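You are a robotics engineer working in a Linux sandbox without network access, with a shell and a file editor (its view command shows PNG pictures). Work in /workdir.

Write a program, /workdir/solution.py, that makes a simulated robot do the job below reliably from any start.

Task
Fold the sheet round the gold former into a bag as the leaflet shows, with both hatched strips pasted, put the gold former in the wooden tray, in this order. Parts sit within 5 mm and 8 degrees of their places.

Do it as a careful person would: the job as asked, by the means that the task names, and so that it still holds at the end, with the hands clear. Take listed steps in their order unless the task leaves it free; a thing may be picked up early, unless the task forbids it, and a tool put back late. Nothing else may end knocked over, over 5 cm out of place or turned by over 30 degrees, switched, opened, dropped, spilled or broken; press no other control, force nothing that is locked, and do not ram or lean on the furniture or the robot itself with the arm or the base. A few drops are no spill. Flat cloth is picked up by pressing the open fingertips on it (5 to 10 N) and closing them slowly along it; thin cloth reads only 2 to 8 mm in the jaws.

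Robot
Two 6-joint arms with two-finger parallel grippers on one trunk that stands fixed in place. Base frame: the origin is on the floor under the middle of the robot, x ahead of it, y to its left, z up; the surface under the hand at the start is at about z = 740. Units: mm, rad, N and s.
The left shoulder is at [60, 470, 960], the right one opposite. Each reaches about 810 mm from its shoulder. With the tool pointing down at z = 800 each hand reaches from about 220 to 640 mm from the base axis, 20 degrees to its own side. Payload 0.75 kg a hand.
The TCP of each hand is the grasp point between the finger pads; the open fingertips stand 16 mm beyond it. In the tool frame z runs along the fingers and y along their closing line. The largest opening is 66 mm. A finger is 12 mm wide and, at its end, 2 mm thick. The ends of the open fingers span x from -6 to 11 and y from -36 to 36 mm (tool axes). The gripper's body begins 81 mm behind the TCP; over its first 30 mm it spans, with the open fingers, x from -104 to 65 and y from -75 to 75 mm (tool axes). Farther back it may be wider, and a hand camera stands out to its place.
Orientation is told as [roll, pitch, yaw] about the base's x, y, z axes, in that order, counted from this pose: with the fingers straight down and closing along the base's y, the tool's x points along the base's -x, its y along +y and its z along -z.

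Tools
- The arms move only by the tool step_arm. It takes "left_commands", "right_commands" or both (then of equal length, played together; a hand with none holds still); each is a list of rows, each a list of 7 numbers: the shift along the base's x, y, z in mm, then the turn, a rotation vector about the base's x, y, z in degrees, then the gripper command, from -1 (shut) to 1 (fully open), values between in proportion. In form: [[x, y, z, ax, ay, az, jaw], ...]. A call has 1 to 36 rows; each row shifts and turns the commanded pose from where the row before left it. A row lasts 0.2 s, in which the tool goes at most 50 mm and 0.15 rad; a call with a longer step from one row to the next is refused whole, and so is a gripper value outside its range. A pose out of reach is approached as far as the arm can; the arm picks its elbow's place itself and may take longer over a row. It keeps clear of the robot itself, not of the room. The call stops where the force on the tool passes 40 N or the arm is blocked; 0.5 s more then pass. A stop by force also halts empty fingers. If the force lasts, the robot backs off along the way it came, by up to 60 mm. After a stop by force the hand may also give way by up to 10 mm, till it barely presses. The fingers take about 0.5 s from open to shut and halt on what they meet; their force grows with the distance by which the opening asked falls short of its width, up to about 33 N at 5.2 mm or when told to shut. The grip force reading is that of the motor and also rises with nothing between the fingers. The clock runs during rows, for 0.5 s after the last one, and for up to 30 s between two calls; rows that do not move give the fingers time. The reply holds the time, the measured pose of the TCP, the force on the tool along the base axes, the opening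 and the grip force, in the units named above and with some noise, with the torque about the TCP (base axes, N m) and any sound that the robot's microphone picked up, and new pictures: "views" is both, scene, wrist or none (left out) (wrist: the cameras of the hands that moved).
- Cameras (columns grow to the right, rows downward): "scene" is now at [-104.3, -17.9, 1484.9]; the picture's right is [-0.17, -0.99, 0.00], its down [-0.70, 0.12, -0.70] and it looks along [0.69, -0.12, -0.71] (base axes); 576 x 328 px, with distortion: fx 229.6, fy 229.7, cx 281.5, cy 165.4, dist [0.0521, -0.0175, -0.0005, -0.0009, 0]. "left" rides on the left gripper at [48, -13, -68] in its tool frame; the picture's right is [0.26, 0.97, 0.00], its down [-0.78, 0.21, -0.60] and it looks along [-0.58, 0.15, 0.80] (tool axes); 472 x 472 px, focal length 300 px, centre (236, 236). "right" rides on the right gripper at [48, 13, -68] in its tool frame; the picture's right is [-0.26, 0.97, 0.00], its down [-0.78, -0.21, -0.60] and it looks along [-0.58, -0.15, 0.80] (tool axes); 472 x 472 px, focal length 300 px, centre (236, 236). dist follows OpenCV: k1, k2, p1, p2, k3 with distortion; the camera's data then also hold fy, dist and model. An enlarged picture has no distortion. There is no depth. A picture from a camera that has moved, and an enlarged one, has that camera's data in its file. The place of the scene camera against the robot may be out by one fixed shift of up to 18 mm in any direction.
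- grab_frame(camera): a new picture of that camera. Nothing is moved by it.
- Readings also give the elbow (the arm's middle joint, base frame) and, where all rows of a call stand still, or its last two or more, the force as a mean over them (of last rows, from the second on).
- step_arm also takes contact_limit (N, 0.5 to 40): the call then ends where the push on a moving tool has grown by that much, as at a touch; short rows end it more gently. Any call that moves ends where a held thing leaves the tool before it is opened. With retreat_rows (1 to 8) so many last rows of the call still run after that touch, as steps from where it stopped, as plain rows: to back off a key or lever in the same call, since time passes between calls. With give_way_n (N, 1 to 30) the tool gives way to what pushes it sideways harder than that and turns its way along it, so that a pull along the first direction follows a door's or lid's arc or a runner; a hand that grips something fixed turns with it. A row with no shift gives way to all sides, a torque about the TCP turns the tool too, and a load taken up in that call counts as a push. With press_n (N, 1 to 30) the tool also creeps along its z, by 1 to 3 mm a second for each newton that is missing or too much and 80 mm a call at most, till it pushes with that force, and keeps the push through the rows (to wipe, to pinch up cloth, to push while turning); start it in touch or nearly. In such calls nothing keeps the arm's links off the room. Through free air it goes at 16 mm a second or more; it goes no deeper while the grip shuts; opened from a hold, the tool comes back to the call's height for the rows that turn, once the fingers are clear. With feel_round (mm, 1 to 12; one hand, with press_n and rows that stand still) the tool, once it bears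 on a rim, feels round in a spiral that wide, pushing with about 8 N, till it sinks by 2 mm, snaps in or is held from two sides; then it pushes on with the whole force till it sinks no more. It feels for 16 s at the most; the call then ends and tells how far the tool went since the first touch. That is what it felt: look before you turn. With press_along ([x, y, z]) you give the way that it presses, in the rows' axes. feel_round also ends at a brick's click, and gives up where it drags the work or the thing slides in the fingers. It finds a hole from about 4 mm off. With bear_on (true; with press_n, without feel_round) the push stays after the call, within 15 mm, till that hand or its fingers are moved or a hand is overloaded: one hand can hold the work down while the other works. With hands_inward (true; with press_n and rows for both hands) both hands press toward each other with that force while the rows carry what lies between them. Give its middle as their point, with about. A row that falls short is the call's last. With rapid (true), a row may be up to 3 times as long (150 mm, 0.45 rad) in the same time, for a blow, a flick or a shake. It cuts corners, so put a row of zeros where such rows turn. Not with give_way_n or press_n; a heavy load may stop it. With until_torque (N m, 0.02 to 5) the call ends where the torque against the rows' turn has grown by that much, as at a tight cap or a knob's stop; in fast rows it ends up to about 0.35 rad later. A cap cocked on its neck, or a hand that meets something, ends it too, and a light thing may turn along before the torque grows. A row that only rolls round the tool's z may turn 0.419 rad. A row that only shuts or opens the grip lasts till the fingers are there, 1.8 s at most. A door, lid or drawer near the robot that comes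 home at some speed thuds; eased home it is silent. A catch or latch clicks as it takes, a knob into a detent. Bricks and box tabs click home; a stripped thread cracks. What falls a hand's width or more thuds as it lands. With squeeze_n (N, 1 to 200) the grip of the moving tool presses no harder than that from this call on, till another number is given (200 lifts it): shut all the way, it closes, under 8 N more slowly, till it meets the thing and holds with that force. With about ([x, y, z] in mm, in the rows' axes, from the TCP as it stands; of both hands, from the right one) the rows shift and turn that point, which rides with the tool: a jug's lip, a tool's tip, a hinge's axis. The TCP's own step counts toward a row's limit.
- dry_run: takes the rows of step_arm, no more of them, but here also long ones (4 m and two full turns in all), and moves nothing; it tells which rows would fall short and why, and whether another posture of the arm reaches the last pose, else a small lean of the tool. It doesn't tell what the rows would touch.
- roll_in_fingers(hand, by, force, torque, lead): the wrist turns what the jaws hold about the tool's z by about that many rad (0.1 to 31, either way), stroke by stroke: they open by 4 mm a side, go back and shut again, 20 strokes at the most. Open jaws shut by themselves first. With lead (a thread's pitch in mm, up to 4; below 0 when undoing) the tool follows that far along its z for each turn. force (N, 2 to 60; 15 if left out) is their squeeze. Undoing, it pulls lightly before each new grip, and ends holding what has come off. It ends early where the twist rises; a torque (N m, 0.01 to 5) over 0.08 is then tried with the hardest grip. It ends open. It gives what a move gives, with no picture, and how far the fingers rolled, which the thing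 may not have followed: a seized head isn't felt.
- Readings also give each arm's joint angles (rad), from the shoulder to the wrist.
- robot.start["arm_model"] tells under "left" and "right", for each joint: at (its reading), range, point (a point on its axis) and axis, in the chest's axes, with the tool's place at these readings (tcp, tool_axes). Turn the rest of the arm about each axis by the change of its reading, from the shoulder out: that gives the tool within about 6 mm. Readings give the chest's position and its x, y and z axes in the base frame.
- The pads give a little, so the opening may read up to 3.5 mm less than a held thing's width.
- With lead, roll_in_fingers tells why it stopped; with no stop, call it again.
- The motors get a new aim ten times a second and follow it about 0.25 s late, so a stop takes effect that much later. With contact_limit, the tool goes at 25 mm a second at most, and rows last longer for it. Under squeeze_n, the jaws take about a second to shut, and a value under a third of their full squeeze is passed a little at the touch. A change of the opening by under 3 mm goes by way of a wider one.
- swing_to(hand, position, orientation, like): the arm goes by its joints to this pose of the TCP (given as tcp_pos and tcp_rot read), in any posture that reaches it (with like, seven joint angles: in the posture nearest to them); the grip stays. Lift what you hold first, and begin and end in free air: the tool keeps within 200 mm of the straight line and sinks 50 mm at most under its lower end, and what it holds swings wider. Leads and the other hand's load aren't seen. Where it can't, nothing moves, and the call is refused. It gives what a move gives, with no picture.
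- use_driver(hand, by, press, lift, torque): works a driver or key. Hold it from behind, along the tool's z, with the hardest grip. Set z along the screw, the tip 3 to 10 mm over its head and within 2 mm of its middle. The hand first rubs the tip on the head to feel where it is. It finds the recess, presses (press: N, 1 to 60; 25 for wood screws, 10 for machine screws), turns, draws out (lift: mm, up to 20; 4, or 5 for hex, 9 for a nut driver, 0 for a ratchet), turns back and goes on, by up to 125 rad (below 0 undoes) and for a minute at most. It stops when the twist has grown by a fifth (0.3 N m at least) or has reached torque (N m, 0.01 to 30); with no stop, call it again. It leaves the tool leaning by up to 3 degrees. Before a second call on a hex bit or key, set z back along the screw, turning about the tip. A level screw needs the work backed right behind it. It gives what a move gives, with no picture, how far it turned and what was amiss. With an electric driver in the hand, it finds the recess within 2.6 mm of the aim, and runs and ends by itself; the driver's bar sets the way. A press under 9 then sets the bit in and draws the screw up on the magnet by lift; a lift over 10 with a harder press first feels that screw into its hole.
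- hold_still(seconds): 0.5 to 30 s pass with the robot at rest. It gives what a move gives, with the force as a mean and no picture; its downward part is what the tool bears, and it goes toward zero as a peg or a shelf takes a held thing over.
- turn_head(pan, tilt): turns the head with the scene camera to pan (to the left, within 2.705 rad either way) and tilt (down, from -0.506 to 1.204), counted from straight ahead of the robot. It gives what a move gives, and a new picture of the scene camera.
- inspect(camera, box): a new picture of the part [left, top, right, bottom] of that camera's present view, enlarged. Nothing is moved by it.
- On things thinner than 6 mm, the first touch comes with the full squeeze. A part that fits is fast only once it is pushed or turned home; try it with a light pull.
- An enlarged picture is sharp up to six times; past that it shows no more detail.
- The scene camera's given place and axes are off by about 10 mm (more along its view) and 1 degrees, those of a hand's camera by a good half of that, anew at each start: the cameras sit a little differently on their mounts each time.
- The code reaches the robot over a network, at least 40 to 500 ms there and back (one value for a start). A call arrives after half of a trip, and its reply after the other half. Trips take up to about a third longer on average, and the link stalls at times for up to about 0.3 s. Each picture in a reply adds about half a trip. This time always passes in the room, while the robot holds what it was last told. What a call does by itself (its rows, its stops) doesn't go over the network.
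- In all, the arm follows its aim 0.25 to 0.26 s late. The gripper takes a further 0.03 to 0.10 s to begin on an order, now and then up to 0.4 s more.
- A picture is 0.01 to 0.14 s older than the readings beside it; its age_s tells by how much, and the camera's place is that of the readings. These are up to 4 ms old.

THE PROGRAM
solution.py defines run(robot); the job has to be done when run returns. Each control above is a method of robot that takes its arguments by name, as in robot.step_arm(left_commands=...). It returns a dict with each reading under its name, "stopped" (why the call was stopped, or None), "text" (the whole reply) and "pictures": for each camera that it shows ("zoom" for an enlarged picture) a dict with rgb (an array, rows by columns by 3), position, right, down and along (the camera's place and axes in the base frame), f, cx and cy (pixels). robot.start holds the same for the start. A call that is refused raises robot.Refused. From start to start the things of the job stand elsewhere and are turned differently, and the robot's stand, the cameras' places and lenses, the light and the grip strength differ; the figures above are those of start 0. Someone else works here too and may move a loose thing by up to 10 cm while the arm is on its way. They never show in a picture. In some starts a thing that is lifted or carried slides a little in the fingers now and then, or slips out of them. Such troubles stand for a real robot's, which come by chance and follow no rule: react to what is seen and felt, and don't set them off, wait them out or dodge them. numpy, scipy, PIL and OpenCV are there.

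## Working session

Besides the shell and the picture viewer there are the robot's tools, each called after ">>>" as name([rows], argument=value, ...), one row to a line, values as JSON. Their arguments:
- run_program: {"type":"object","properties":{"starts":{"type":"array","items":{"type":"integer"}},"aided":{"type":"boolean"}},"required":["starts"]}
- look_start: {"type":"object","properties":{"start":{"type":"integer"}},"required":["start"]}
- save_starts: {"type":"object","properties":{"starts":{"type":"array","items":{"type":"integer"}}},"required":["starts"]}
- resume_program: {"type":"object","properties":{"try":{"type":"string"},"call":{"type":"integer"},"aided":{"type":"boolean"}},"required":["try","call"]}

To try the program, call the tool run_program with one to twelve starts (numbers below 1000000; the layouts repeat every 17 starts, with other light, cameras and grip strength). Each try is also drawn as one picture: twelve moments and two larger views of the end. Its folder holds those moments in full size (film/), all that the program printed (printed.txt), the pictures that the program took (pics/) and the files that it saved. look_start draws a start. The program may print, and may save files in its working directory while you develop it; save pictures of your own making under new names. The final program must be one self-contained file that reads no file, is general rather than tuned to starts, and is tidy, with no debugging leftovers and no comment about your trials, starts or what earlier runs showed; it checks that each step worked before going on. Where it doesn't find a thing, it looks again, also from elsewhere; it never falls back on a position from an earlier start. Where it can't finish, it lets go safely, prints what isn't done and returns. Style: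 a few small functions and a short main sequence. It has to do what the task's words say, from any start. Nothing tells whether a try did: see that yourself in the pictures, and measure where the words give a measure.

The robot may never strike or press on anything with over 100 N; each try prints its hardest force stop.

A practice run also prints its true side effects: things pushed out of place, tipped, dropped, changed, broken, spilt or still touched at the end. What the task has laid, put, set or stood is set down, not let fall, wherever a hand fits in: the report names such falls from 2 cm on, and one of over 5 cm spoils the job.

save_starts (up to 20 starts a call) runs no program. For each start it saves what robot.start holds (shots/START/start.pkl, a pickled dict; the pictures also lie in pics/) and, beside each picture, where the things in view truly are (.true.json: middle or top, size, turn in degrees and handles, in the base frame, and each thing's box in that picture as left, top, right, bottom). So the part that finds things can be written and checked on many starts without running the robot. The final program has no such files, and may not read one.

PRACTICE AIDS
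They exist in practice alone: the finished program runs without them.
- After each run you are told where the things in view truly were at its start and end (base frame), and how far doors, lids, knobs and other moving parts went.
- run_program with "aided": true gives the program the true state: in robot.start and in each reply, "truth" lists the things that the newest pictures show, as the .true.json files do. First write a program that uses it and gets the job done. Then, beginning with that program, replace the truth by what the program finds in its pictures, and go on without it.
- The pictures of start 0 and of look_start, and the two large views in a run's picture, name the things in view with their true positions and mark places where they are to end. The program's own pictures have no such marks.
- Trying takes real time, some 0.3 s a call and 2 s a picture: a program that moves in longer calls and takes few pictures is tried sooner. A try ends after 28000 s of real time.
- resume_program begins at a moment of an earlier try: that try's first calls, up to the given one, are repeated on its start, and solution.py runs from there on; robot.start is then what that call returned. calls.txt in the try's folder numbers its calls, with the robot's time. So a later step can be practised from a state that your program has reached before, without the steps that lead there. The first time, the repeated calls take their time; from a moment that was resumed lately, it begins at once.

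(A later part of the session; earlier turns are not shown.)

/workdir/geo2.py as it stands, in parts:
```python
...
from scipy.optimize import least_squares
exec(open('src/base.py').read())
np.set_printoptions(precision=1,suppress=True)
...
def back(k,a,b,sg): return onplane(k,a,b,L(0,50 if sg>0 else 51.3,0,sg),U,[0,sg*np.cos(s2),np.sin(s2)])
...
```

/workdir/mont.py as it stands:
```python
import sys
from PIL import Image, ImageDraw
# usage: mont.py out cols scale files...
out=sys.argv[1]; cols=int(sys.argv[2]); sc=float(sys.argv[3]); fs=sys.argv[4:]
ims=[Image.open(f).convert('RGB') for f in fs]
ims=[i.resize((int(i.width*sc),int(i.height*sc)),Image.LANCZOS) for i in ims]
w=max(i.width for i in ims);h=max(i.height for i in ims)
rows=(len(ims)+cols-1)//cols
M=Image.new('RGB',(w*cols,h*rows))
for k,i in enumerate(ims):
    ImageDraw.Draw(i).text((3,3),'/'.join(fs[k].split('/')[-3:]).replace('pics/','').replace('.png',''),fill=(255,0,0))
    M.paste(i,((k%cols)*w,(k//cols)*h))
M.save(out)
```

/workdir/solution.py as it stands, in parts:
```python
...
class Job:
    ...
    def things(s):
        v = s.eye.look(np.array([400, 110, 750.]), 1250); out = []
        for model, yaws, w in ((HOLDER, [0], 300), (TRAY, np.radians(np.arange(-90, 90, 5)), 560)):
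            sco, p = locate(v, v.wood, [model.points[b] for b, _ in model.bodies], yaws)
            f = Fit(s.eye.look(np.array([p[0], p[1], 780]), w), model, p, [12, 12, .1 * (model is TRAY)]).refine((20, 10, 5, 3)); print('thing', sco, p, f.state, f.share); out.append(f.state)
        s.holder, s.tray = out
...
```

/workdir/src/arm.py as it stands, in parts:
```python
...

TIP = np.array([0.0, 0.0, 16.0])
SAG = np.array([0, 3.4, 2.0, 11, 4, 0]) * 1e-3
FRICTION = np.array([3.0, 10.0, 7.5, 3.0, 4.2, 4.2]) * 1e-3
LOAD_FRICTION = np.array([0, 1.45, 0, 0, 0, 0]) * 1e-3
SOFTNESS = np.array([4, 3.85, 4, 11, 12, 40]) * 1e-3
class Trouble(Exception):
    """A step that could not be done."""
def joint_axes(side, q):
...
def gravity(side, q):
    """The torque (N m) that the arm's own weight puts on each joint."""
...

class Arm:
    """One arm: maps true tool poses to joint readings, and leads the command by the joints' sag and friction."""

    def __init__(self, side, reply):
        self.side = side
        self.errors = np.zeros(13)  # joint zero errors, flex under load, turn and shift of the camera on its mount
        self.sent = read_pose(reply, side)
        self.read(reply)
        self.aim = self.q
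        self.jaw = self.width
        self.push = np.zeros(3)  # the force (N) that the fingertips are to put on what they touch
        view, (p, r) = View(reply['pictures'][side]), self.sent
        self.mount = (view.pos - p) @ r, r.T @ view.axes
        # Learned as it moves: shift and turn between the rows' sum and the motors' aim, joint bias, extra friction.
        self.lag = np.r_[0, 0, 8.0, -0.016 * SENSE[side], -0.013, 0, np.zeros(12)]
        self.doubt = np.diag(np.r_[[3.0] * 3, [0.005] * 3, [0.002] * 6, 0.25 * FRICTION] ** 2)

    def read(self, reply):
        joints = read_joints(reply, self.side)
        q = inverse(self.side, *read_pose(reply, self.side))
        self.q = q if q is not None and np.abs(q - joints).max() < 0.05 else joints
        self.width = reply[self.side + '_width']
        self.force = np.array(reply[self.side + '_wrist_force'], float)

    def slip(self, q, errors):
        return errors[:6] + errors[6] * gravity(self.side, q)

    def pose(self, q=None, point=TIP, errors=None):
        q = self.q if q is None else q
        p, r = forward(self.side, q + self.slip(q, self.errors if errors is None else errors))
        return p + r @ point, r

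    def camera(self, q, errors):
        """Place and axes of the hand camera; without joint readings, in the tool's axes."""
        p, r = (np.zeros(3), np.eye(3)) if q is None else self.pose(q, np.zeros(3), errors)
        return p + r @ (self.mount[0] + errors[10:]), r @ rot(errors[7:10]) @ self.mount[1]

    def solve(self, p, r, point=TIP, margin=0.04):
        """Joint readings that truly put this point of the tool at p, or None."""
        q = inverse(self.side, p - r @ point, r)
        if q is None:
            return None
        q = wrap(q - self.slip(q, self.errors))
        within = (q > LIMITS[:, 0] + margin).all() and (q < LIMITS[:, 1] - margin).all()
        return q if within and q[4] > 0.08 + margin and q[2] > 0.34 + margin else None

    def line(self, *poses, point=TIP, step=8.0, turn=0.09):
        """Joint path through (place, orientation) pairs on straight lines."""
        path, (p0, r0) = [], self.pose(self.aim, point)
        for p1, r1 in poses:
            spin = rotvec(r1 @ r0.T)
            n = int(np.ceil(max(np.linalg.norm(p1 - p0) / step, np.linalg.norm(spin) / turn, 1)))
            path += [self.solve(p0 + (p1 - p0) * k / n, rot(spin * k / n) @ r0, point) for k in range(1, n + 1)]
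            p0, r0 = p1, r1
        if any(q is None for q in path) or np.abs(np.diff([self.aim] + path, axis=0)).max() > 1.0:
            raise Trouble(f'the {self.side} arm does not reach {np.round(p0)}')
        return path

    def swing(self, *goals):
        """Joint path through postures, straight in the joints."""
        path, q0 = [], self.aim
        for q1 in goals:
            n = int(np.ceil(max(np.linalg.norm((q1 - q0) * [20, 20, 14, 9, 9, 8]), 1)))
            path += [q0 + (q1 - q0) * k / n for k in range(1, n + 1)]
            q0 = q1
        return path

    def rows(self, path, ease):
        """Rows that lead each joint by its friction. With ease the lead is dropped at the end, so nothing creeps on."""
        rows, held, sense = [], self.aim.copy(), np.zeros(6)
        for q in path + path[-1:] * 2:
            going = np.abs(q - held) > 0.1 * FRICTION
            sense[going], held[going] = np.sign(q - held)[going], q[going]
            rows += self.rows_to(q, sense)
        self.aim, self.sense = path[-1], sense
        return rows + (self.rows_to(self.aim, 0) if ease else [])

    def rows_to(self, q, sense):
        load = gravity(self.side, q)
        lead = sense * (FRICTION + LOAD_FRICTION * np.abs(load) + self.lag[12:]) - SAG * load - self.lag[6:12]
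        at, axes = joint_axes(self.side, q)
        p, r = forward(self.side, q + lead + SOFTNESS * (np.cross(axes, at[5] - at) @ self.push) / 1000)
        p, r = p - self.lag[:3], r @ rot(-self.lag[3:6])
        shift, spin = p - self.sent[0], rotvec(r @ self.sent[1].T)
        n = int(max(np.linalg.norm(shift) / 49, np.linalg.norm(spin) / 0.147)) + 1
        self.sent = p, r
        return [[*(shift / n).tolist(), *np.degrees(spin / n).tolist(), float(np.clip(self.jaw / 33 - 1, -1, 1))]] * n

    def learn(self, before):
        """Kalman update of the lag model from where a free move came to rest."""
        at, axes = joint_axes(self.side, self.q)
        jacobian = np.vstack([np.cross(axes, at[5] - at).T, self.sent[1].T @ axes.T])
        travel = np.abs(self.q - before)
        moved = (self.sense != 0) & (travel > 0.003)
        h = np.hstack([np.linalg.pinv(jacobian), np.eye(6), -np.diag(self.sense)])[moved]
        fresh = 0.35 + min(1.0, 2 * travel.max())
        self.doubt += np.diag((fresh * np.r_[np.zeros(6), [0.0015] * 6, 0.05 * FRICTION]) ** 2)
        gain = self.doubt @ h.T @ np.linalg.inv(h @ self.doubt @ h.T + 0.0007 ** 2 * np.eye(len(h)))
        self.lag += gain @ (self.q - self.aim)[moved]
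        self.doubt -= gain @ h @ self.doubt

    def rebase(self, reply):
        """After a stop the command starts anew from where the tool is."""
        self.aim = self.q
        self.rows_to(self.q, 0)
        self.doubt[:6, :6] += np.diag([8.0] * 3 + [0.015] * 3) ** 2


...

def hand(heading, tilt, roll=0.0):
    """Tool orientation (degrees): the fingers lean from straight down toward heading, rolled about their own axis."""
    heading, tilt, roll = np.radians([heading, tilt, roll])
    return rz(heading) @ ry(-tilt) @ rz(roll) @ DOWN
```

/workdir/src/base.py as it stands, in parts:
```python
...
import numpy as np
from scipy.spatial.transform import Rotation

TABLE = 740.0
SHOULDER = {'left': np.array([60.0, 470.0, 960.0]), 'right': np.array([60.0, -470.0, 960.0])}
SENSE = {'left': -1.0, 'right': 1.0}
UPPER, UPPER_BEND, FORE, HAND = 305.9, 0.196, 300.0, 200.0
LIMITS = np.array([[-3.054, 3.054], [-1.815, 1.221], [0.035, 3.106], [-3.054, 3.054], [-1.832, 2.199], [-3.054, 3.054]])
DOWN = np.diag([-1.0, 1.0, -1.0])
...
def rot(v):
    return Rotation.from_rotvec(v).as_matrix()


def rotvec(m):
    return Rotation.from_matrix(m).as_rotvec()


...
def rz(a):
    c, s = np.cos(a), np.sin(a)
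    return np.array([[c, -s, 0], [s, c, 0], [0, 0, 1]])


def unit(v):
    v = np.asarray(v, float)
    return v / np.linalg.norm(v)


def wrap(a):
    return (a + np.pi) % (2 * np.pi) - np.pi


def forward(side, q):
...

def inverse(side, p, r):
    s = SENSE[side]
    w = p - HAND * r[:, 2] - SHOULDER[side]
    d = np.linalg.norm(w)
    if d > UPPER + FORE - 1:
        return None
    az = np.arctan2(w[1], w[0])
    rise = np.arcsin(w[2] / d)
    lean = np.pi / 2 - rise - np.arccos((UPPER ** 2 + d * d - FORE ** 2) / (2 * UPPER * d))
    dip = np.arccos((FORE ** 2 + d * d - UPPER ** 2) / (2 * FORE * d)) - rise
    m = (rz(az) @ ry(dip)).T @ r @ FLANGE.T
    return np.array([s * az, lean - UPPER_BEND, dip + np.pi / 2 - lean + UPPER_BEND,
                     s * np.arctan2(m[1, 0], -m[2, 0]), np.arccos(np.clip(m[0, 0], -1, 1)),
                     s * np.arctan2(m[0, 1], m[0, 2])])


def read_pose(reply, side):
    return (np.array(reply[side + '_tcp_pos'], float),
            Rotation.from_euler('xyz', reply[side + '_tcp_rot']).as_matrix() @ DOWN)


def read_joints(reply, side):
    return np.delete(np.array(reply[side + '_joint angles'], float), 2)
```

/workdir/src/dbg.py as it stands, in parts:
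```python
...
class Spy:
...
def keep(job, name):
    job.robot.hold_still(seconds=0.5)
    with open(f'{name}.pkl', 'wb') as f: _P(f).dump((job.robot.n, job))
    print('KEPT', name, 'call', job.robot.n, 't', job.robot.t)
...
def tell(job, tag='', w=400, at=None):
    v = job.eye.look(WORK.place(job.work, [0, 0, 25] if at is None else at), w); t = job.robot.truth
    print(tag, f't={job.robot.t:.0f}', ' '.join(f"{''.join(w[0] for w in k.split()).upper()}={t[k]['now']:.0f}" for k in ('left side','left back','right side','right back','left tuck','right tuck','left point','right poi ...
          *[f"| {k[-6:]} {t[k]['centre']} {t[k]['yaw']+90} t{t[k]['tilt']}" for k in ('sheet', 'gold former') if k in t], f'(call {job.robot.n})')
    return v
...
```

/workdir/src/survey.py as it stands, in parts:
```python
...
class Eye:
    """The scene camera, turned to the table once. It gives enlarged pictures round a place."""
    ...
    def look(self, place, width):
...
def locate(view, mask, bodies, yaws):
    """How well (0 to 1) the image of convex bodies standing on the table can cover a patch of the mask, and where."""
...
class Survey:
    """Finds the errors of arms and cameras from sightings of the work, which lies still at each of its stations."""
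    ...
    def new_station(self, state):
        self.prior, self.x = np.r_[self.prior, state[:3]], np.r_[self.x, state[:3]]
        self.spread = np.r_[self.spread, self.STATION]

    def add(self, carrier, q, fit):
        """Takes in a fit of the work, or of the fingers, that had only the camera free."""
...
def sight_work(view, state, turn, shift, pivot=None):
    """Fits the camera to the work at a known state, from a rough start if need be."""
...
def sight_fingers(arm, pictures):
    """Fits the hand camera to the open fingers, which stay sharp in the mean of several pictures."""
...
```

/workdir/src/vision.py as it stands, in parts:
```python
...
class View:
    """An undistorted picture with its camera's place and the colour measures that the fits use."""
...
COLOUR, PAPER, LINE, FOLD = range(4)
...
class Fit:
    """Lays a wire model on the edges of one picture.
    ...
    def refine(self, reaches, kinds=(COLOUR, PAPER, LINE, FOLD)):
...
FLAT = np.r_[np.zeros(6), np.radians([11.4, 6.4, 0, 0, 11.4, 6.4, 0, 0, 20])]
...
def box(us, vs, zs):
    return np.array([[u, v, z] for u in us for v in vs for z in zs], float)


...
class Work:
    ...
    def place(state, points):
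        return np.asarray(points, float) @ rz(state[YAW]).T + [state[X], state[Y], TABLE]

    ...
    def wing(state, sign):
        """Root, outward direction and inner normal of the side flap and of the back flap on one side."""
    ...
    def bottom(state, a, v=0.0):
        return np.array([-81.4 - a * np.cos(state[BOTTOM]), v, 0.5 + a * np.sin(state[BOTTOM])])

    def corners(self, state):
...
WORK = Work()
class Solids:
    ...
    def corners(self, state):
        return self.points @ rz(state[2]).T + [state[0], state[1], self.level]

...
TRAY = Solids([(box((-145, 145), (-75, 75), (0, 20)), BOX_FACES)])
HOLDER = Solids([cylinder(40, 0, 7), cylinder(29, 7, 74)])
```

>>> resume_program(try="013_start0", call=14)

```text
start 0: the program ran to its end; ended at 82 s after 17 calls; force stops 0; side effects: none; picture: runs/020_start0/film.png
truly, at the start (base frame, mm): white scored sheet middle [352.0, 237.0, 740.0], turned -88.0 degrees; gold former middle [386.0, 238.0, 765.0], turned -88.0 degrees; tray top [466.0, -188.0, 745.0], turned -100.0 degrees; white scored sheet right point flap middle [262.0, 106.0, 759.0], turned to -0.0 degrees (shut 90.0, open 0.0); white scored sheet right back flap middle [358.0, 108.0, 760.0], turned to 6.4 degrees (shut 90.0, open 0.0); paste bottle middle [430.0, 430.0, 821.0], turned -90.0 degrees; white scored sheet right tuck flap middle [263.0, 158.0, 746.0], turned to -0.0 degrees (shut 90.0, open 0.0); white scored sheet right side flap middle [357.0, 162.0, 746.0], turned to 11.4 degrees (shut 90.0, open 0.0); white scored sheet left back flap middle [348.0, 365.0, 760.0], turned to 6.4 degrees (shut 90.0, open 0.0); white scored sheet left point flap middle [251.0, 359.0, 759.0], turned to -0.0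 degrees (shut 90.0, open 0.0); white scored sheet left side flap middle [351.0, 311.0, 745.0], turned to 11.4 degrees (shut 90.0, open 0.0); white scored sheet left tuck flap middle [257.0, 307.0, 745.0], turned to -0.0 degrees (shut 90.0, open 0.0); white scored sheet bottom flap middle [250.0, 233.0, 748.0], turned to 19.9 degrees (shut 90.0, open 0.0); wooden tray middle [466.0, -188.0, 750.0], turned -100.0 degrees
truly, at the end (base frame, mm): white scored sheet middle [352.0, 237.0, 740.0], turned -88.0 degrees; gold former middle [386.0, 238.0, 765.0], turned -88.0 degrees; tray top [466.0, -188.0, 745.0], turned -100.0 degrees; white scored sheet right back flap middle [358.0, 108.0, 760.0], turned to 6.4 degrees (shut 90.0, open 0.0); white scored sheet left side flap middle [351.0, 311.0, 745.0], turned to 11.4 degrees (shut 90.0, open 0.0); paste bottle middle [430.0, 430.0, 821.0], turned -90.0 degrees; white scored sheet right side flap middle [357.0, 162.0, 746.0], turned to 11.4 degrees (shut 90.0, open 0.0); white scored sheet left back flap middle [348.0, 365.0, 760.0], turned to 6.4 degrees (shut 90.0, open 0.0); white scored sheet right point flap middle [262.0, 106.0, 759.0], turned to -0.0 degrees (shut 90.0, open 0.0); white scored sheet right tuck flap middle [263.0, 158.0, 746.0], turned to -0.0 degrees (shut 90.0, open 0.0); white scored sheet left tuck flap middle [257.0, 307.0, 745.0], turned to -0.0 degrees (shut 90.0, open 0.0); white scored sheet bottom flap middle [250.0, 233.0, 748.0], turned to 19.9 degrees (shut 90.0, open 0.0); white scored sheet left point flap middle [251.0, 359.0, 759.0], turned to -0.0 degrees (shut 90.0, open 0.0); wooden tray middle [466.0, -188.0, 750.0], turned -100.0 degrees; leaflet middle [763.0, 179.0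, 873.0], turned -92.0 degrees
truly, parts that move: white scored sheet right point flap turns from 90 (shut) to 0 (open) degrees: -0 at the start, -0 to -0 on the way, -0 at the end; white scored sheet right back flap turns from 90 (shut) to 0 (open) degrees: 6.4 at the start, 6.4 to 6.4 on the way, 6.4 at the end; white scored sheet right tuck flap turns from 90 (shut) to 0 (open) degrees: -0 at the start, -0 to -0 on the way, -0 at the end; white scored sheet right side flap turns from 90 (shut) to 0 (open) degrees: 11.4 at the start, 11.4 to 11.4 on the way, 11.4 at the end; white scored sheet left back flap turns from 90 (shut) to 0 (open) degrees: 6.4 at the start, 6.4 to 6.4 on the way, 6.4 at the end; white scored sheet left point flap turns from 90 (shut) to 0 (open) degrees: -0 at the start, -0 to -0 on the way, -0 at the end; white scored sheet left side flap turns from 90 (shut) to 0 (open) degrees: 11.4 at the start, 11.4 to 11.4 on the way, 11.4 at the end; white scored sheet left tuck flap turns from 90 (shut) to 0 (open) degrees: -0 at the start, -0 to -0 on the way, -0 at the end
vertical (330, 150, 760) left hand would fall short: row 28, 29, 30, 31, 32, 33, 34, 35, 36 (row 28: the arm would meet the robot's body; short by 7.0 mm and 0.0 rad; no clear posture reaches the last pose from here)
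dict_keys(['stopped', 'text', 'left hand would fall short', 'pictures'])
tilted (330, 150, 750) left hand would fall short: row 1, 2, 3, 4, 5, 6, 7, 8, 9, 10, 11, 12, 13, 14, 15, 16, 17, 18, 19, 20, 21, 22, 23, 24, 25, 26, 27, 28, 29, 30, 31, 32, 33, 34, 35, 36 (row 1: the arm can't take that pose from this posture; short by 99.0 mm and 0.297 rad; no clear posture reaches the last pose from here)
tilted2 (330, 150, 750) left hand would fall short: row 8, 9, 10, 11, 12, 13, 14, 15, 16, 17, 18, 19, 20, 21, 22, 23, 24, 25, 26, 27, 28, 29, 30, 31, 32, 33, 34, 35, 36 (row 8: the arm would meet the robot's body; short by 8.0 mm and 0.0 rad; no clear posture reaches the last pose from here)
ontop (100, 150, 980) left hand would fall short: row 32, 33, 34, 35, 36 (row 32: the arm would meet the robot's body; short by 8.0 mm and 0.0 rad; no clear posture reaches the last pose from here)
swing [-1.6  5.2 16.  -7.4  2.5  4.5] 61.5
  still [-1.4  5.2 17.4 -1.  -0.6 -1.3]
  move [-0.7 -0.4 -0.3] [-0.1 -0.5 -0.   1.8 -0.3  0.1]
  move [0.8 1.5 1.1] [-1.   0.3 -0.6  0.3  0.3 -1.4]
  move [ 0.2  0.  -0.9] [-0.8 -0.  -0.9  1.1  1.1 -1.2]
swing [ -2.6   0.7  -6.3 -14.5   3.8  10.8] 72.0
  still [ -2.5   1.1  -5.6 -14.3   3.5  11.1]
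  move [ 0.  -0.2  1. ] [ 0.2  0.  -0.1  0.2  0.1 -0.5]
  move [ 0.  -0.2 -0.6] [-0.  -0.1  0.1  0.  -0.2 -0.1]
  move [-0.3  0.9 -0.9] [-0.  -0.2  0.1 -0.  -0.3 -0. ]
hands55 (390, 230, 900) every row is in reach
hands25 (390, 330, 900) every row is in reach
[388.6  82.9 899.1]
```

```bash
cd /workdir
python - <<'EOF'
s=open('src/base.py').read()
s=s.replace("def inverse(side, p, r):\n    s = SENSE[side]","def inverse(side, p, r, bend=1.0):\n    \"\"\"Joint angles for a tool pose, with the wrist bent one way (1) or the other (-1); None if it is too far.\"\"\"\n    s = SENSE[side]")
s=s.replace("""s * np.arctan2(m[1, 0], -m[2, 0]), np.arccos(np.clip(m[0, 0], -1, 1)),
                     s * np.arctan2(m[0, 1], m[0, 2])])""","""s * np.arctan2(bend * m[1, 0], -bend * m[2, 0]), bend * np.arccos(np.clip(m[0, 0], -1, 1)),
                     s * np.arctan2(bend * m[0, 1], bend * m[0, 2])])""")
open('src/base.py','w').write(s)
s=open('src/arm.py').read()
a=s.index("class Arm:"); b=s.index("def hand(heading")
s=s[:a]+'''class Arm:
    """One arm: maps true tool poses to joint readings, and leads the command by the joints' sag and friction."""

    def __init__(self, side, reply):
        self.side = side
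        self.errors = np.zeros(13)  # joint zero errors, flex under load, turn and shift of the camera on its mount
        self.sent = read_pose(reply, side)
        self.read(reply)
        self.aim = self.q
        self.jaw = self.width
        self.push = np.zeros(3)  # the force (N) that the fingertips are to put on what they touch
        view, (p, r) = View(reply['pictures'][side]), self.sent
        self.mount = (view.pos - p) @ r, r.T @ view.axes
        self.sense = np.zeros(6)  # the way that each joint last went
        self.lag = np.zeros(12)  # bias and extra friction of the joints, learned as the arm moves
        self.doubt = np.diag(np.r_[[0.003] * 6, 0.25 * FRICTION] ** 2)

    def read(self, reply):
        joints = read_joints(reply, self.side)
        q = inverse(self.side, *read_pose(reply, self.side), np.copysign(1, joints[4]))
        self.q = q if q is not None and np.abs(q - joints).max() < 0.05 else joints
        self.width = reply[self.side + '_width']
        self.force = np.array(reply[self.side + '_wrist_force'], float)

    def slip(self, q, errors):
        return errors[:6] + errors[6] * gravity(self.side, q)

    def pose(self, q=None, point=TIP, errors=None):
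        q = self.q if q is None else q
        p, r = forward(self.side, q + self.slip(q, self.errors if errors is None else errors))
        return p + r @ point, r

    def camera(self, q, errors):
        """Place and axes of the hand camera; without joint readings, in the tool's axes."""
        p, r = (TCP, np.eye(3)) if q is None else self.pose(q, TCP, errors)
        return p + r @ (self.mount[0] + errors[10:]), r @ rot(errors[7:10]) @ self.mount[1]

    def bearing(self, place):
        d = place[:2] - SHOULDER[self.side][:2]
        return np.degrees(np.arctan2(d[1], d[0]))

    def solve(self, p, r, point=TIP, bend=None):
        """Joint readings that truly put this point of the tool at p, or None."""
        q = inverse(self.side, p - r @ point, r, bend or np.sign(self.aim[4]))
        if q is None:
            return None
        q = wrap(q - self.slip(q, self.errors))
        return q if leeway(q) > 0 else None

    def line(self, *poses, point=TIP, step=8.0, turn=0.09):
        """Joint path through (place, orientation) pairs on straight lines."""
        path, (p0, r0) = [], self.pose(self.aim, point)
        for p1, r1 in poses:
            spin = rotvec(r1 @ r0.T)
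            n = int(np.ceil(max(np.linalg.norm(p1 - p0) / step, np.linalg.norm(spin) / turn, 1)))
            path += [self.solve(p0 + (p1 - p0) * k / n, rot(spin * k / n) @ r0, point) for k in range(1, n + 1)]
            p0, r0 = p1, r1
        if any(q is None for q in path) or np.abs(np.diff([self.aim] + path, axis=0)).max() > 1.0:
            raise Trouble(f'the {self.side} arm does not reach {np.round(p0)}')
        return path

    def swing(self, *goals):
        """Joint path through postures, straight in the joints."""
        path, q0 = [], self.aim
        for q1 in goals:
            n = int(np.ceil(max(np.linalg.norm((q1 - q0) * [20, 20, 14, 9, 9, 8]), 1)))
            path += [q0 + (q1 - q0) * k / n for k in range(1, n + 1)]
            q0 = q1
        return path

    def rows(self, path, ease):
        """Rows that lead each joint by its friction. With ease the lead is dropped at the end, so nothing creeps on."""
        rows, held, sense = [], self.aim.copy(), np.zeros(6)
        for q in path + path[-1:] * 2:
            going = np.abs(q - held) > 0.12 * FRICTION
            sense[going], held[going] = np.sign(q - held)[going], q[going]
            rows += self.rows_to(q, sense)
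        self.aim, self.sense = path[-1], sense
        return rows + (self.rows_to(self.aim, 0) if ease else [])

    def rows_to(self, q, sense):
        load, (at, axes) = gravity(self.side, q), joint_axes(self.side, q)
        lead = sense * (FRICTION + LOAD_FRICTION * np.abs(load) + self.lag[6:]) - SAG * load - self.lag[:6]
        p, r = forward(self.side, q + lead + SOFTNESS * (np.cross(axes, at[5] - at) @ self.push) / 1000)
        shift, spin = p - self.sent[0], rotvec(r @ self.sent[1].T)
        n = int(max(np.linalg.norm(shift) / 49, np.linalg.norm(spin) / 0.147)) + 1
        self.sent = p, r
        return [[*(shift / n).tolist(), *np.degrees(spin / n).tolist(), self.jaw_command()]] * n

    def jaw_command(self):
        return float(np.clip(self.jaw / 33 - 1, -1, 1))

    def learn(self, before):
        """Kalman update of the lag model from where a free move came to rest."""
        travel = np.abs(self.q - before)
        moved = (self.sense != 0) & (travel > 0.003)
        h = np.hstack([np.eye(6), -np.diag(self.sense)])[moved]
        fresh = 0.35 + min(1.0, 2 * travel.max())
        self.doubt += np.diag((fresh * np.r_[[0.0015] * 6, 0.05 * FRICTION]) ** 2)
        gain = self.doubt @ h.T @ np.linalg.inv(h @ self.doubt @ h.T + 0.001 ** 2 * np.eye(len(h)))
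        self.lag += gain @ np.clip(self.q - self.aim, -0.01, 0.01)[moved]
        self.lag = np.clip(self.lag, np.r_[[-0.015] * 6, -0.5 * FRICTION], np.r_[[0.015] * 6, FRICTION])
        self.doubt -= gain @ h @ self.doubt


class Rig:
    """Both arms and the calls that move them."""

    def __init__(self, robot):
        self.robot = robot
        self.left, self.right = Arm('left', robot.start), Arm('right', robot.start)

    def set_posture(self, arm, q):
        """Lets the robot take a posture by its joints; the commanded pose is then known exactly."""
        p, r = forward(arm.side, q)
        arm.read(self.robot.swing_to(hand=arm.side, position=p.tolist(), like=np.insert(q, 2, 0).tolist(),
                                     orientation=Rotation.from_matrix(r @ DOWN).as_euler('xyz').tolist()))
        arm.sent, arm.aim = (p, r), arm.q

    def play(self, paths, free=True, ease=True, **options):
        """Runs joint paths, given by arm, together. free says that they end touching nothing."""
        before = {arm: arm.q for arm in paths}
        rows = {arm: arm.rows(path, ease) for arm, path in paths.items()}
        count = max(map(len, rows.values()))
        for r in rows.values():
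            r += [[0.0] * 6 + r[-1][6:]] * (count - len(r))
        for part in np.array_split(np.arange(count), (count + 35) // 36):
            commands = {arm.side + '_commands': [r[k] for k in part] for arm, r in rows.items()}
            reply = self.robot.step_arm(**commands, **options)
            self.left.read(reply)
            self.right.read(reply)
            if reply['stopped']:
                for arm in paths:
                    arm.sent, arm.aim = read_pose(reply, arm.side), arm.q
                raise Trouble(reply['stopped'])
        for arm in paths:
            if np.abs(arm.q - arm.aim).max() > 0.2:
                self.set_posture(arm, arm.q)
                raise Trouble(f'the {arm.side} arm left its path')
            if free:
                arm.learn(before[arm])
                arm.aim = arm.q
        return reply

    def move(self, arm, *poses, point=TIP, step=8.0, turn=0.09, within=None, **options):
        """Moves on straight lines; with within, corrects the end until the point is that near (mm)."""
        reply = self.play({arm: arm.line(*poses, point=point, step=step, turn=turn)}, **options)
        for _ in range(2 if within else 0):
            if np.linalg.norm(arm.pose(point=point)[0] - poses[-1][0]) > within:
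                reply = self.play({arm: arm.line(poses[-1], point=point)}, **options)
        return reply

    def grip(self, arm, opening, **options):
        arm.jaw = opening
        arm.read(self.robot.step_arm(**{arm.side + '_commands': [[0.0] * 6 + [arm.jaw_command()]] * 5}, **options))
        return arm.width


'''+s[b:]
s=s.replace("TIP = np.array([0.0, 0.0, 16.0])","TCP, TIP = np.zeros(3), np.array([0.0, 0.0, 16.0])")
s=s.replace('''class Arm:
''','''def leeway(q):
    """How far (rad) a posture is from the joints' ends, from a straight elbow and from a straight wrist."""
    return min((q - LIMITS[:, 0]).min(), (LIMITS[:, 1] - q).min(), q[2] - 0.36, abs(q[4]) - 0.14) - 0.03


class Arm:
''')
open('src/arm.py','w').write(s)
EOF
cat > src/room.py <<'EOF'


# ---------------------------------------------------------------- keeping clear

HAND_BODY = np.vstack([box((-18, 25), np.linspace(-76, 76, 7), (-73, -100)),
                       box((45, 65), (-25, 0, 25), (-66, -111)),
                       box((-115, -85, -55), (-25, 0, 25), (-93, -140)),
                       box((-30, 0, 30), (-30, 0, 30), (-130, -165, -200, -230))])
FINGER_BODY = np.vstack([box((-4, 10), (1,), (16,)), box((-12, 17), (3, 13), (-10,)), box((-26, 31), (6, 27), (-45,))])
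DECK_FRONT, DECK_TOP = 180.0, 842.0


def hand_points(jaw):
    finger = FINGER_BODY + [0, jaw / 2, 0]
    return np.vstack([finger, finger * [1, -1, 1], HAND_BODY])


def outside(*gaps):
    """Distance from a body, given how far each point lies beyond each of its bounds."""
    gaps = np.array(gaps)
    return np.linalg.norm(np.maximum(gaps, 0), axis=0) + np.minimum(gaps.max(0), 0)


class Room:
    """What stands round the work: holder with bottle, tray, the leaflet and other things at the back."""

    def __init__(self):
        self.holder = self.tray = None
        self.back = 540.0

    def gaps(self, points):
        """Distance of each point from the nearest of these things."""
        z = points[..., 2] - TABLE
        across = np.linalg.norm(points[..., :2] - self.holder[:2], axis=-1)
        local = np.abs((points[..., :2] - self.tray[:2]) @ rz(self.tray[2])[:2, :2])
        rim = outside(local[..., 0] - 142, local[..., 1] - 72)
        return np.min([outside(across - 40, z - 7), outside(across - 29, z - 74), outside(across - 22, z - 144),
                       outside(np.abs(rim) - 3, z - 20), outside(rim, z - 5),
                       outside(self.back + 0.3 * z - points[..., 0], -60 - points[..., 1], z - 280),
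                       outside(self.back + 130 - points[..., 0], z - 180)], axis=0)

    def hand_gap(self, arm, q, jaw):
        """Distance of a hand from these things and from the robot's deck, and of its body from the table."""
        shape = hand_points(jaw)
        (p, r), (read_p, read_r) = arm.pose(q, TCP), forward(arm.side, q)
        points, read = p + shape @ r.T, read_p + shape @ read_r.T
        deck = min(outside(a[:, 0] - DECK_FRONT, a[:, 2] - DECK_TOP).min() for a in (points, read))
        return min(self.gaps(points).min(), deck, points[shape[:, 2] < -50, 2].min() - TABLE)

    def rate(self, arm, poses, jaw, point, bend):
        """How comfortably (mm of room, the joints' leeway counted alike) an arm can run through these poses."""
        worst, last = np.inf, None
        for p, r in poses:
            q = arm.solve(p, r, point, bend)
            if q is None or last is not None and np.abs(q - last).max() > 2.2:
                return -np.inf
            worst, last = min(worst, 60 * leeway(q), self.hand_gap(arm, q, jaw)), q
        return worst


def raised(arm, q, height):
    """The posture q with its wrist lifted to a height, and drawn in where it would be out of reach."""
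    wrist = joint_axes(arm.side, q)[0][3] - SHOULDER[arm.side]
    wrist[2] = max(wrist[2], height - SHOULDER[arm.side][2])
    far = np.linalg.norm(wrist[:2])
    wrist[:2] *= np.clip(far, 240, np.sqrt(560 ** 2 - wrist[2] ** 2)) / far
    return np.r_[inverse(arm.side, SHOULDER[arm.side] + wrist - HAND * Z, DOWN)[:3], q[3:]]
EOF
cat > mk.sh <<'EOF'
#!/bin/bash
cd /workdir; cat src/base.py src/arm.py src/vision.py src/survey.py src/room.py src/bench.py src/dbg.py "$@" > solution.py
EOF
cat > src/bench.py <<'EOF'


# ---------------------------------------------------------------- the robot at its table

PLACE = np.r_[10, 10, 0.1, np.zeros(12)]
OPEN = 66.0


class Bench:
    """Arms, scene camera and what is known of the things on the table."""

    def __init__(self, robot):
        self.robot, self.rig, self.room = robot, Rig(robot), Room()
        self.left, self.right = self.rig.left, self.rig.right
        self.move, self.grip = self.rig.move, self.rig.grip
        self.work = FLAT.copy()
        for arm in (self.left, self.right):
            self.rig.set_posture(arm, self.rest(arm, 1))
        self.eye = Eye(robot)
        self.survey = Survey(self.rig, self.eye)

    def at(self, *point):
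        """A point given in the sheet's axes."""
        return WORK.place(self.work, point)

    def hand(self, heading, tilt, roll=0.0):
        """A tool orientation given in the sheet's axes."""
        return rz(self.work[YAW]) @ hand(heading, tilt, roll)

    def other(self, arm):
        return self.right if arm is self.left else self.left

    @staticmethod
    def rest(arm, bend):
        return np.array([0, -0.3, 1.8, 0, 1.3 if bend > 0 else -0.5, 0])

    def gap(self, arm, q):
        """Distance of a hand from everything, the work and the other hand included."""
        (p, r), other = arm.pose(q, TCP), self.other(arm)
        points, (other_p, other_r) = p + hand_points(OPEN) @ r.T, other.pose(point=TCP)
        top = WORK.corners(self.work)[:, 2].max()
        return min(self.room.hand_gap(arm, q, OPEN), points[:, 2].min() - TABLE,
                   outside(np.linalg.norm(points[:, :2] - self.work[:2], axis=1) - 190, points[:, 2] - top).min(),
                   cdist(points, other_p + hand_points(other.jaw) @ other_r.T).min() - 15)

    def travel(self, arm, goal, margin=25.0, **options):
        """Takes the arm through free air to a posture, over the things on the table where need be."""
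        if goal[4] * arm.aim[4] < 0:
            self.park(arm)
            self.rig.set_posture(arm, self.rest(arm, goal[4]))
        wanted = min(margin, self.gap(arm, arm.aim) - 3, self.gap(arm, goal) - 3)
        routes = [[]] + [[raised(arm, arm.aim, h), raised(arm, goal, h)] for h in (1050, 1130, 1240)]
        routes.append([routes[-1][0], self.rest(arm, goal[4]), routes[-1][1]])
        for route in routes:
            path = arm.swing(*route, goal)
            if min(self.gap(arm, q) for q in path) >= wanted:
                return self.rig.play({arm: path}, **options)
        raise Trouble(f'no clear way for the {arm.side} arm')

    def park(self, *arms):
        for arm in arms:
            if np.abs(arm.aim - self.rest(arm, arm.aim[4])).max() > 0.1:
                self.travel(arm, self.rest(arm, arm.aim[4]))

    def choose(self, arm, variants, jaw, point=TIP, enough=15.0):
        """Of several lists of poses, the first that has room enough, else the one with most: room, poses, wrist bend."""
        best, now = (-np.inf, None, None), np.sign(arm.aim[4])
        for poses in variants:
            for bend in (now, -now):
                room = self.room.rate(arm, poses, jaw, point, bend)
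                if room >= enough:
                    return room, poses, bend
                if room > best[0] + 1:
                    best = room, poses, bend
        return best

    def approach(self, arm, variants, jaw, point=TIP):
        """Picks one of several lists of poses, takes the hand to its first pose and returns the others."""
        room, poses, bend = self.choose(arm, variants, jaw, point)
        if room < 0:
            raise Trouble(f'no room for the {arm.side} hand')
        arm.jaw = jaw
        self.travel(arm, arm.solve(*poses[0], point, bend))
        return poses[1:]

    def overview(self):
        return self.eye.look(np.array([410, 90, TABLE]), 1350)

    def find_solid(self, view, model, yaws, width):
        score, state = locate(view, view.wood, [model.points[part] for part, _ in model.bodies], yaws)
        if score < 0.4:
            return None
        close = self.eye.look(np.array([state[0], state[1], TABLE + 35]), width)
        fit = Fit(close, model, state, [12, 12, 0.1 * (len(yaws) > 1)]).refine((20, 10, 5, 3))
        return fit.state if fit.share > 0.35 else None

    def find_things(self):
        view = self.overview()
        self.room.holder = self.find_solid(view, HOLDER, [0], 300)
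        self.room.tray = self.find_solid(view, TRAY, np.radians(np.arange(-90, 90, 5)), 560)

    def find_flat_work(self):
        view = self.overview()
        score, p = locate(view, view.gold, [WORK.FORMER[:8] - [7.7, 0, 0]], np.radians(np.arange(0, 180, 5)))
        view, fits = self.eye.look(np.array([p[0], p[1], TABLE + 20]), 560), []
        for yaw in (p[2], p[2] - np.pi):
            state = np.r_[p[0] - 7.7 * np.cos(yaw), p[1] - 7.7 * np.sin(yaw), yaw, self.work[3:]]
            fits.append(Fit(view, WORK, state, PLACE).refine((10, 6), (COLOUR,)).refine((5, 3)))
        self.work = max(fits, key=lambda f: f.share).state
        return view

    def viewpoints(self, arm, count):
        """Postures, as unlike as can be, from which the hand camera sees the work."""
        target, options = self.at(0, 0, 35), []
        for aside, tilt, roll, far in np.random.default_rng(0).uniform([-50, 0, -95, 190], [50, 60, 95, 320], (500, 4)):
            r = hand(arm.bearing(target) + aside, tilt, roll)
            q = arm.solve(target - r @ arm.mount[1] @ unit([0, -0.3, 1]) * far, r, arm.mount[0], 1)
            if q is not None and leeway(q) > 0.15 and self.gap(arm, q) > 45:
                options.append(q)
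        options = np.array(options)
        chosen = [options.mean(0)]
        for _ in range(count):
            apart = np.linalg.norm((options[:, None] - chosen) * [2, 2, 2, 1, 1.5, 0.7], axis=2).min(1)
            chosen.append(options[apart.argmax()])
        return sorted(chosen[1:], key=lambda q: q[3] - 0.5 * q[5])

    def calibrate(self, counts):
        """Shows the flat work to the scene camera and, so many times each, to the hand cameras."""
        view = self.find_flat_work()
        self.survey.new_station(self.work)
        self.survey.add(self.eye, None, sight_work(view, self.work, 0.02, 15))
        for arm, count in counts.items():
            pictures, arm.jaw = [], OPEN
            for q in self.viewpoints(arm, count):
                pictures.append(self.travel(arm, q, margin=42, views='wrist')['pictures'][arm.side])
                view = View(pictures[-1])
                view.pos, view.axes = arm.camera(arm.q, arm.errors)
                self.work[:3] = self.survey.station
                fit = sight_work(view, self.work, 0.06, 10, arm.pose()[0])
                print(round(fit.share, 2), fit.x[-3:], end=' ')  # DBG
                if fit.share > 0.6:
                    self.survey.add(arm, arm.q, fit)
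            fit = sight_fingers(arm, pictures)
            if fit.share > 0.6:
                self.survey.add(arm, None, fit)
            self.park(arm)
        self.work[:3] = self.survey.station
EOF
sed -i 's/^from scipy.spatial.transform import Rotation/from scipy.spatial.distance import cdist\nfrom scipy.spatial.transform import Rotation/' src/base.py
cat > exp/e10.py <<'EOF'
U = np.array([1., 0, 0])
def paste(s, strips=('side', 'bottom')):
    L = s.left; b = np.array([*s.room.holder[:2], 855.])
    (_, R), = s.approach(L, [[(b + 75 * Z, hand(L.bearing(b) + a, 25)), (b, hand(L.bearing(b) + a, 25))] for a in (-20, -40, -60, -80)], OPEN, TCP)
    s.move(L, (b, R), point=TCP, step=6, within=1.5); print('bottle', s.grip(L, 0))
    p, r = L.pose(point=TCP); N = (np.array([*s.room.holder[:2], 758.]) - p) @ r; N[1] = 0; home = p + r @ N
    s.move(L, (home + 105 * Z, r), point=N, free=False)
    _, (r2, a2, n2) = WORK.wing(s.work, -1)
    lines = {'side': [r2 + 50.6 * a2 + u * U for u in (72, -66)], 'bottom': [WORK.bottom(s.work, 31.5, v) for v in (-26, 26)]}
    for k in strips:
        a, c = (s.at(*p) for p in lines[k]); R2 = rz(np.radians(L.bearing(a)) - np.arctan2(r[1, 2], r[0, 2])) @ r
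        s.move(L, (np.r_[a[:2], 860], R2), point=N, step=16); s.move(L, (a + 14 * Z, R2), point=N, within=1.5)
        s.move(L, (a - 2.5 * Z, R2), point=N, step=3, free=False); print(L.pose(point=N)[0] - a); tell(s, 'down')
        s.move(L, (c - 2.5 * Z, R2), point=N, step=5, free=False); print(L.pose(point=N)[0] - c); tell(s, 'drawn')
        s.move(L, (np.r_[c[:2], 860], R2), point=N)
    s.move(L, (home + 100 * Z, r), point=N, step=16); s.move(L, (home + 62 * Z, r), point=N, within=1.5); s.move(L, (home + 2 * Z, r), point=N, step=5, free=False)
    s.grip(L, 66); s.move(L, (b + 80 * Z, R), point=TCP); s.park(L); tell(s, 'pasted', 480)
EOF
cat > exp/r.py <<'EOF'
def run(robot):
    j = Bench(Spy(robot)); L = j.left
    j.find_things(); j.calibrate({L: 6}); j.find_things()
    ps = j.approach(L, [[(j.at(*p), j.hand(-90, 0)) for p in ((10, 78, 100), (10, 75, 35), (10, -80, 35), (10, -65, 100))]], OPEN); j.move(L, *ps, step=6); j.park(L); j.find_flat_work()
    ps = j.approach(L, [[(j.at(*p), j.hand(0, 0)) for p in ((-92, 0, 100), (-92, 0, 35), (-52, 0, 35), (-62, 0, 100))]], OPEN); j.move(L, *ps, step=6); j.park(L)
    j.calibrate({j.right: 8, L: 4}); j.find_things(); print(j.work[:3], j.room.holder); tell(j); keep(j, 'posed')
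    paste(j); keep(j, 'pasted'); print(L.lag*1e3, j.right.lag*1e3)
EOF
./mk.sh exp/e10.py exp/r.py; python -m pyflakes solution.py 2>/dev/null | head
```

```text
(no output)
```

>>> run_program(starts=[0], aided=true)

```text
start 0: the program ran to its end; ended at 299 s after 87 calls; force stops 0; side effects: none; picture: runs/021_start0/film.png
truly, at the start (base frame, mm): white scored sheet middle [352.0, 237.0, 740.0], turned -88.0 degrees; gold former middle [386.0, 238.0, 765.0], turned -88.0 degrees; tray top [466.0, -188.0, 745.0], turned -100.0 degrees; white scored sheet right point flap middle [262.0, 106.0, 759.0], turned to -0.0 degrees (shut 90.0, open 0.0); white scored sheet right back flap middle [358.0, 108.0, 760.0], turned to 6.4 degrees (shut 90.0, open 0.0); paste bottle middle [430.0, 430.0, 821.0], turned -90.0 degrees; white scored sheet right tuck flap middle [263.0, 158.0, 746.0], turned to -0.0 degrees (shut 90.0, open 0.0); white scored sheet right side flap middle [357.0, 162.0, 746.0], turned to 11.4 degrees (shut 90.0, open 0.0); white scored sheet left back flap middle [348.0, 365.0, 760.0], turned to 6.4 degrees (shut 90.0, open 0.0); white scored sheet left point flap middle [251.0, 359.0, 759.0], turned to -0.0 degrees (shut 90.0, open 0.0); white scored sheet left side flap middle [351.0, 311.0, 745.0], turned to 11.4 degrees (shut 90.0, open 0.0); white scored sheet left tuck flap middle [257.0, 307.0, 745.0], turned to -0.0 degrees (shut 90.0, open 0.0); white scored sheet bottom flap middle [250.0, 233.0, 748.0], turned to 19.9 degrees (shut 90.0, open 0.0); wooden tray middle [466.0, -188.0, 750.0], turned -100.0 degrees
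truly, at the end (base frame, mm): white scored sheet middle [392.0, 104.0, 740.0], turned -88.0 degrees; gold former middle [425.0, 105.0, 765.0], turned -88.0 degrees; tray top [466.0, -188.0, 745.0], turned -100.0 degrees; paste bottle middle [432.0, 429.0, 821.0], turned -89.0 degrees; white scored sheet left back flap middle [388.0, 232.0, 760.0], turned to 6.4 degrees (shut 90.0, open 0.0); white scored sheet left point flap middle [291.0, 227.0, 759.0], turned to -0.0 degrees (shut 90.0, open 0.0)
truly, parts that move: white scored sheet right point flap turns from 90 (shut) to 0 (open) degrees: -0 at the start, -0 to -0 on the way, -0 at the end; white scored sheet right back flap turns from 90 (shut) to 0 (open) degrees: 6.4 at the start, 4.5 to 6.4 on the way, 4.8 at the end; white scored sheet right tuck flap turns from 90 (shut) to 0 (open) degrees: -0 at the start, -0 to -0 on the way, -0 at the end; white scored sheet right side flap turns from 90 (shut) to 0 (open) degrees: 11.4 at the start, 7.2 to 11.8 on the way, 10.7 at the end; white scored sheet left back flap turns from 90 (shut) to 0 (open) degrees: 6.4 at the start, 6.4 to 6.4 on the way, 6.4 at the end; white scored sheet left point flap turns from 90 (shut) to 0 (open) degrees: -0 at the start, -0 to -0 on the way, -0 at the end; white scored sheet left side flap turns from 90 (shut) to 0 (open) degrees: 11.4 at the start, 11.4 to 11.7 on the way, 11.7 at the end; white scored sheet left tuck flap turns from 90 (shut) to 0 (open) degrees: -0 at the start, -0 to -0 on the way, -0 at the end
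0.89 [15.5 -3.7  5.3] 0.94 [ 3.8 -4.7  4.8] 0.65 [ 2.4  6.  -3.5] 0.77 [-1.9 -1.2  2.4] 0.78 [-0.9  0.1  1.2] 0.81 [0.3 0.7 0.1] 0.72 [4.2 1.8 6.7] 0.76 [-4.1  2.8 -0.4] 0.87 [-1.1  1.7  0.2] 0.78 [ 1.2 -1.7 -0. ] 0.83 [1.3 2.3 2.4] 0.77 [ 0.3 -1.6 -1.1] 0.8 [ 0.7  0.2 -1. ] 0.83 [0.3 0.3 0.2] 0.87 [-0.5  0.7  0.1] 0.62 [-1.5 -0.5  0.4] 0.67 [-1.1 -0.9  3.1] 0.8 [0.7 0.3 0.2] [387.6 106.2   0. ] [423.5 432.    0. ]
 t=214 LS=12 LB=6 RS=12 RB=6 LT=-0 RT=-0 LP=-0 RP=-0 B=20 | sheet [392.0, 104.0, 740.0] 2.0 t0 | former [425.0, 105.0, 765.0] 2.0 t0 (call 54)
KEPT posed call 55 t 215.6
bottle 36.7
[ 1.6 -0.2 -1. ]
down t=244 LS=12 LB=6 RS=8 RB=5 LT=-0 RT=-0 LP=-0 RP=-0 B=20 | sheet [392.0, 104.0, 740.0] 2.0 t0 | former [425.0, 105.0, 765.0] 2.0 t0 (call 65)
[ 2.3  1.9 -3.1]
drawn t=252 LS=12 LB=6 RS=7 RB=4 LT=-0 RT=-0 LP=-0 RP=-0 B=20 | sheet [392.0, 104.0, 740.0] 2.0 t0 | former [425.0, 105.0, 765.0] 2.0 t0 (call 67)
[ 0.1 -1.3  0.3]
down t=268 LS=12 LB=6 RS=11 RB=5 LT=-0 RT=-0 LP=-0 RP=-0 B=-0 | sheet [392.0, 104.0, 740.0] 2.0 t0 | former [425.0, 105.0, 765.0] 2.0 t0 (call 74)
[ 0.9 -1.9  0.5]
drawn t=271 LS=12 LB=6 RS=11 RB=5 LT=-0 RT=-0 LP=-0 RP=-0 B=-0 | sheet [392.0, 104.0, 740.0] 2.0 t0 | former [425.0, 105.0, 765.0] 2.0 t0 (call 76)
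pasted t=298 LS=12 LB=6 RS=11 RB=5 LT=-0 RT=-0 LP=-0 RP=-0 B=-0 | sheet [392.0, 104.0, 740.0] 2.0 t0 | former [425.0, 105.0, 765.0] 2.0 t0 (call 86)
KEPT pasted call 87 t 299.2
[  9.5   2.4  -1.9 -12.8   2.2  15.   -0.6   1.4   0.    0.6  -1.6  -2.1] [-4.5  2.5 -1.6  1.1 -2.2 -2.8 -0.6  2.5 -0.1 -0.2  1.1  0.9]
```

```bash
cd /workdir; python mont.py pics/m1.png 3 0.9 $(ls runs/021_start0/pics/*zoom.png | tail -6)
```

```text
(no output)
```

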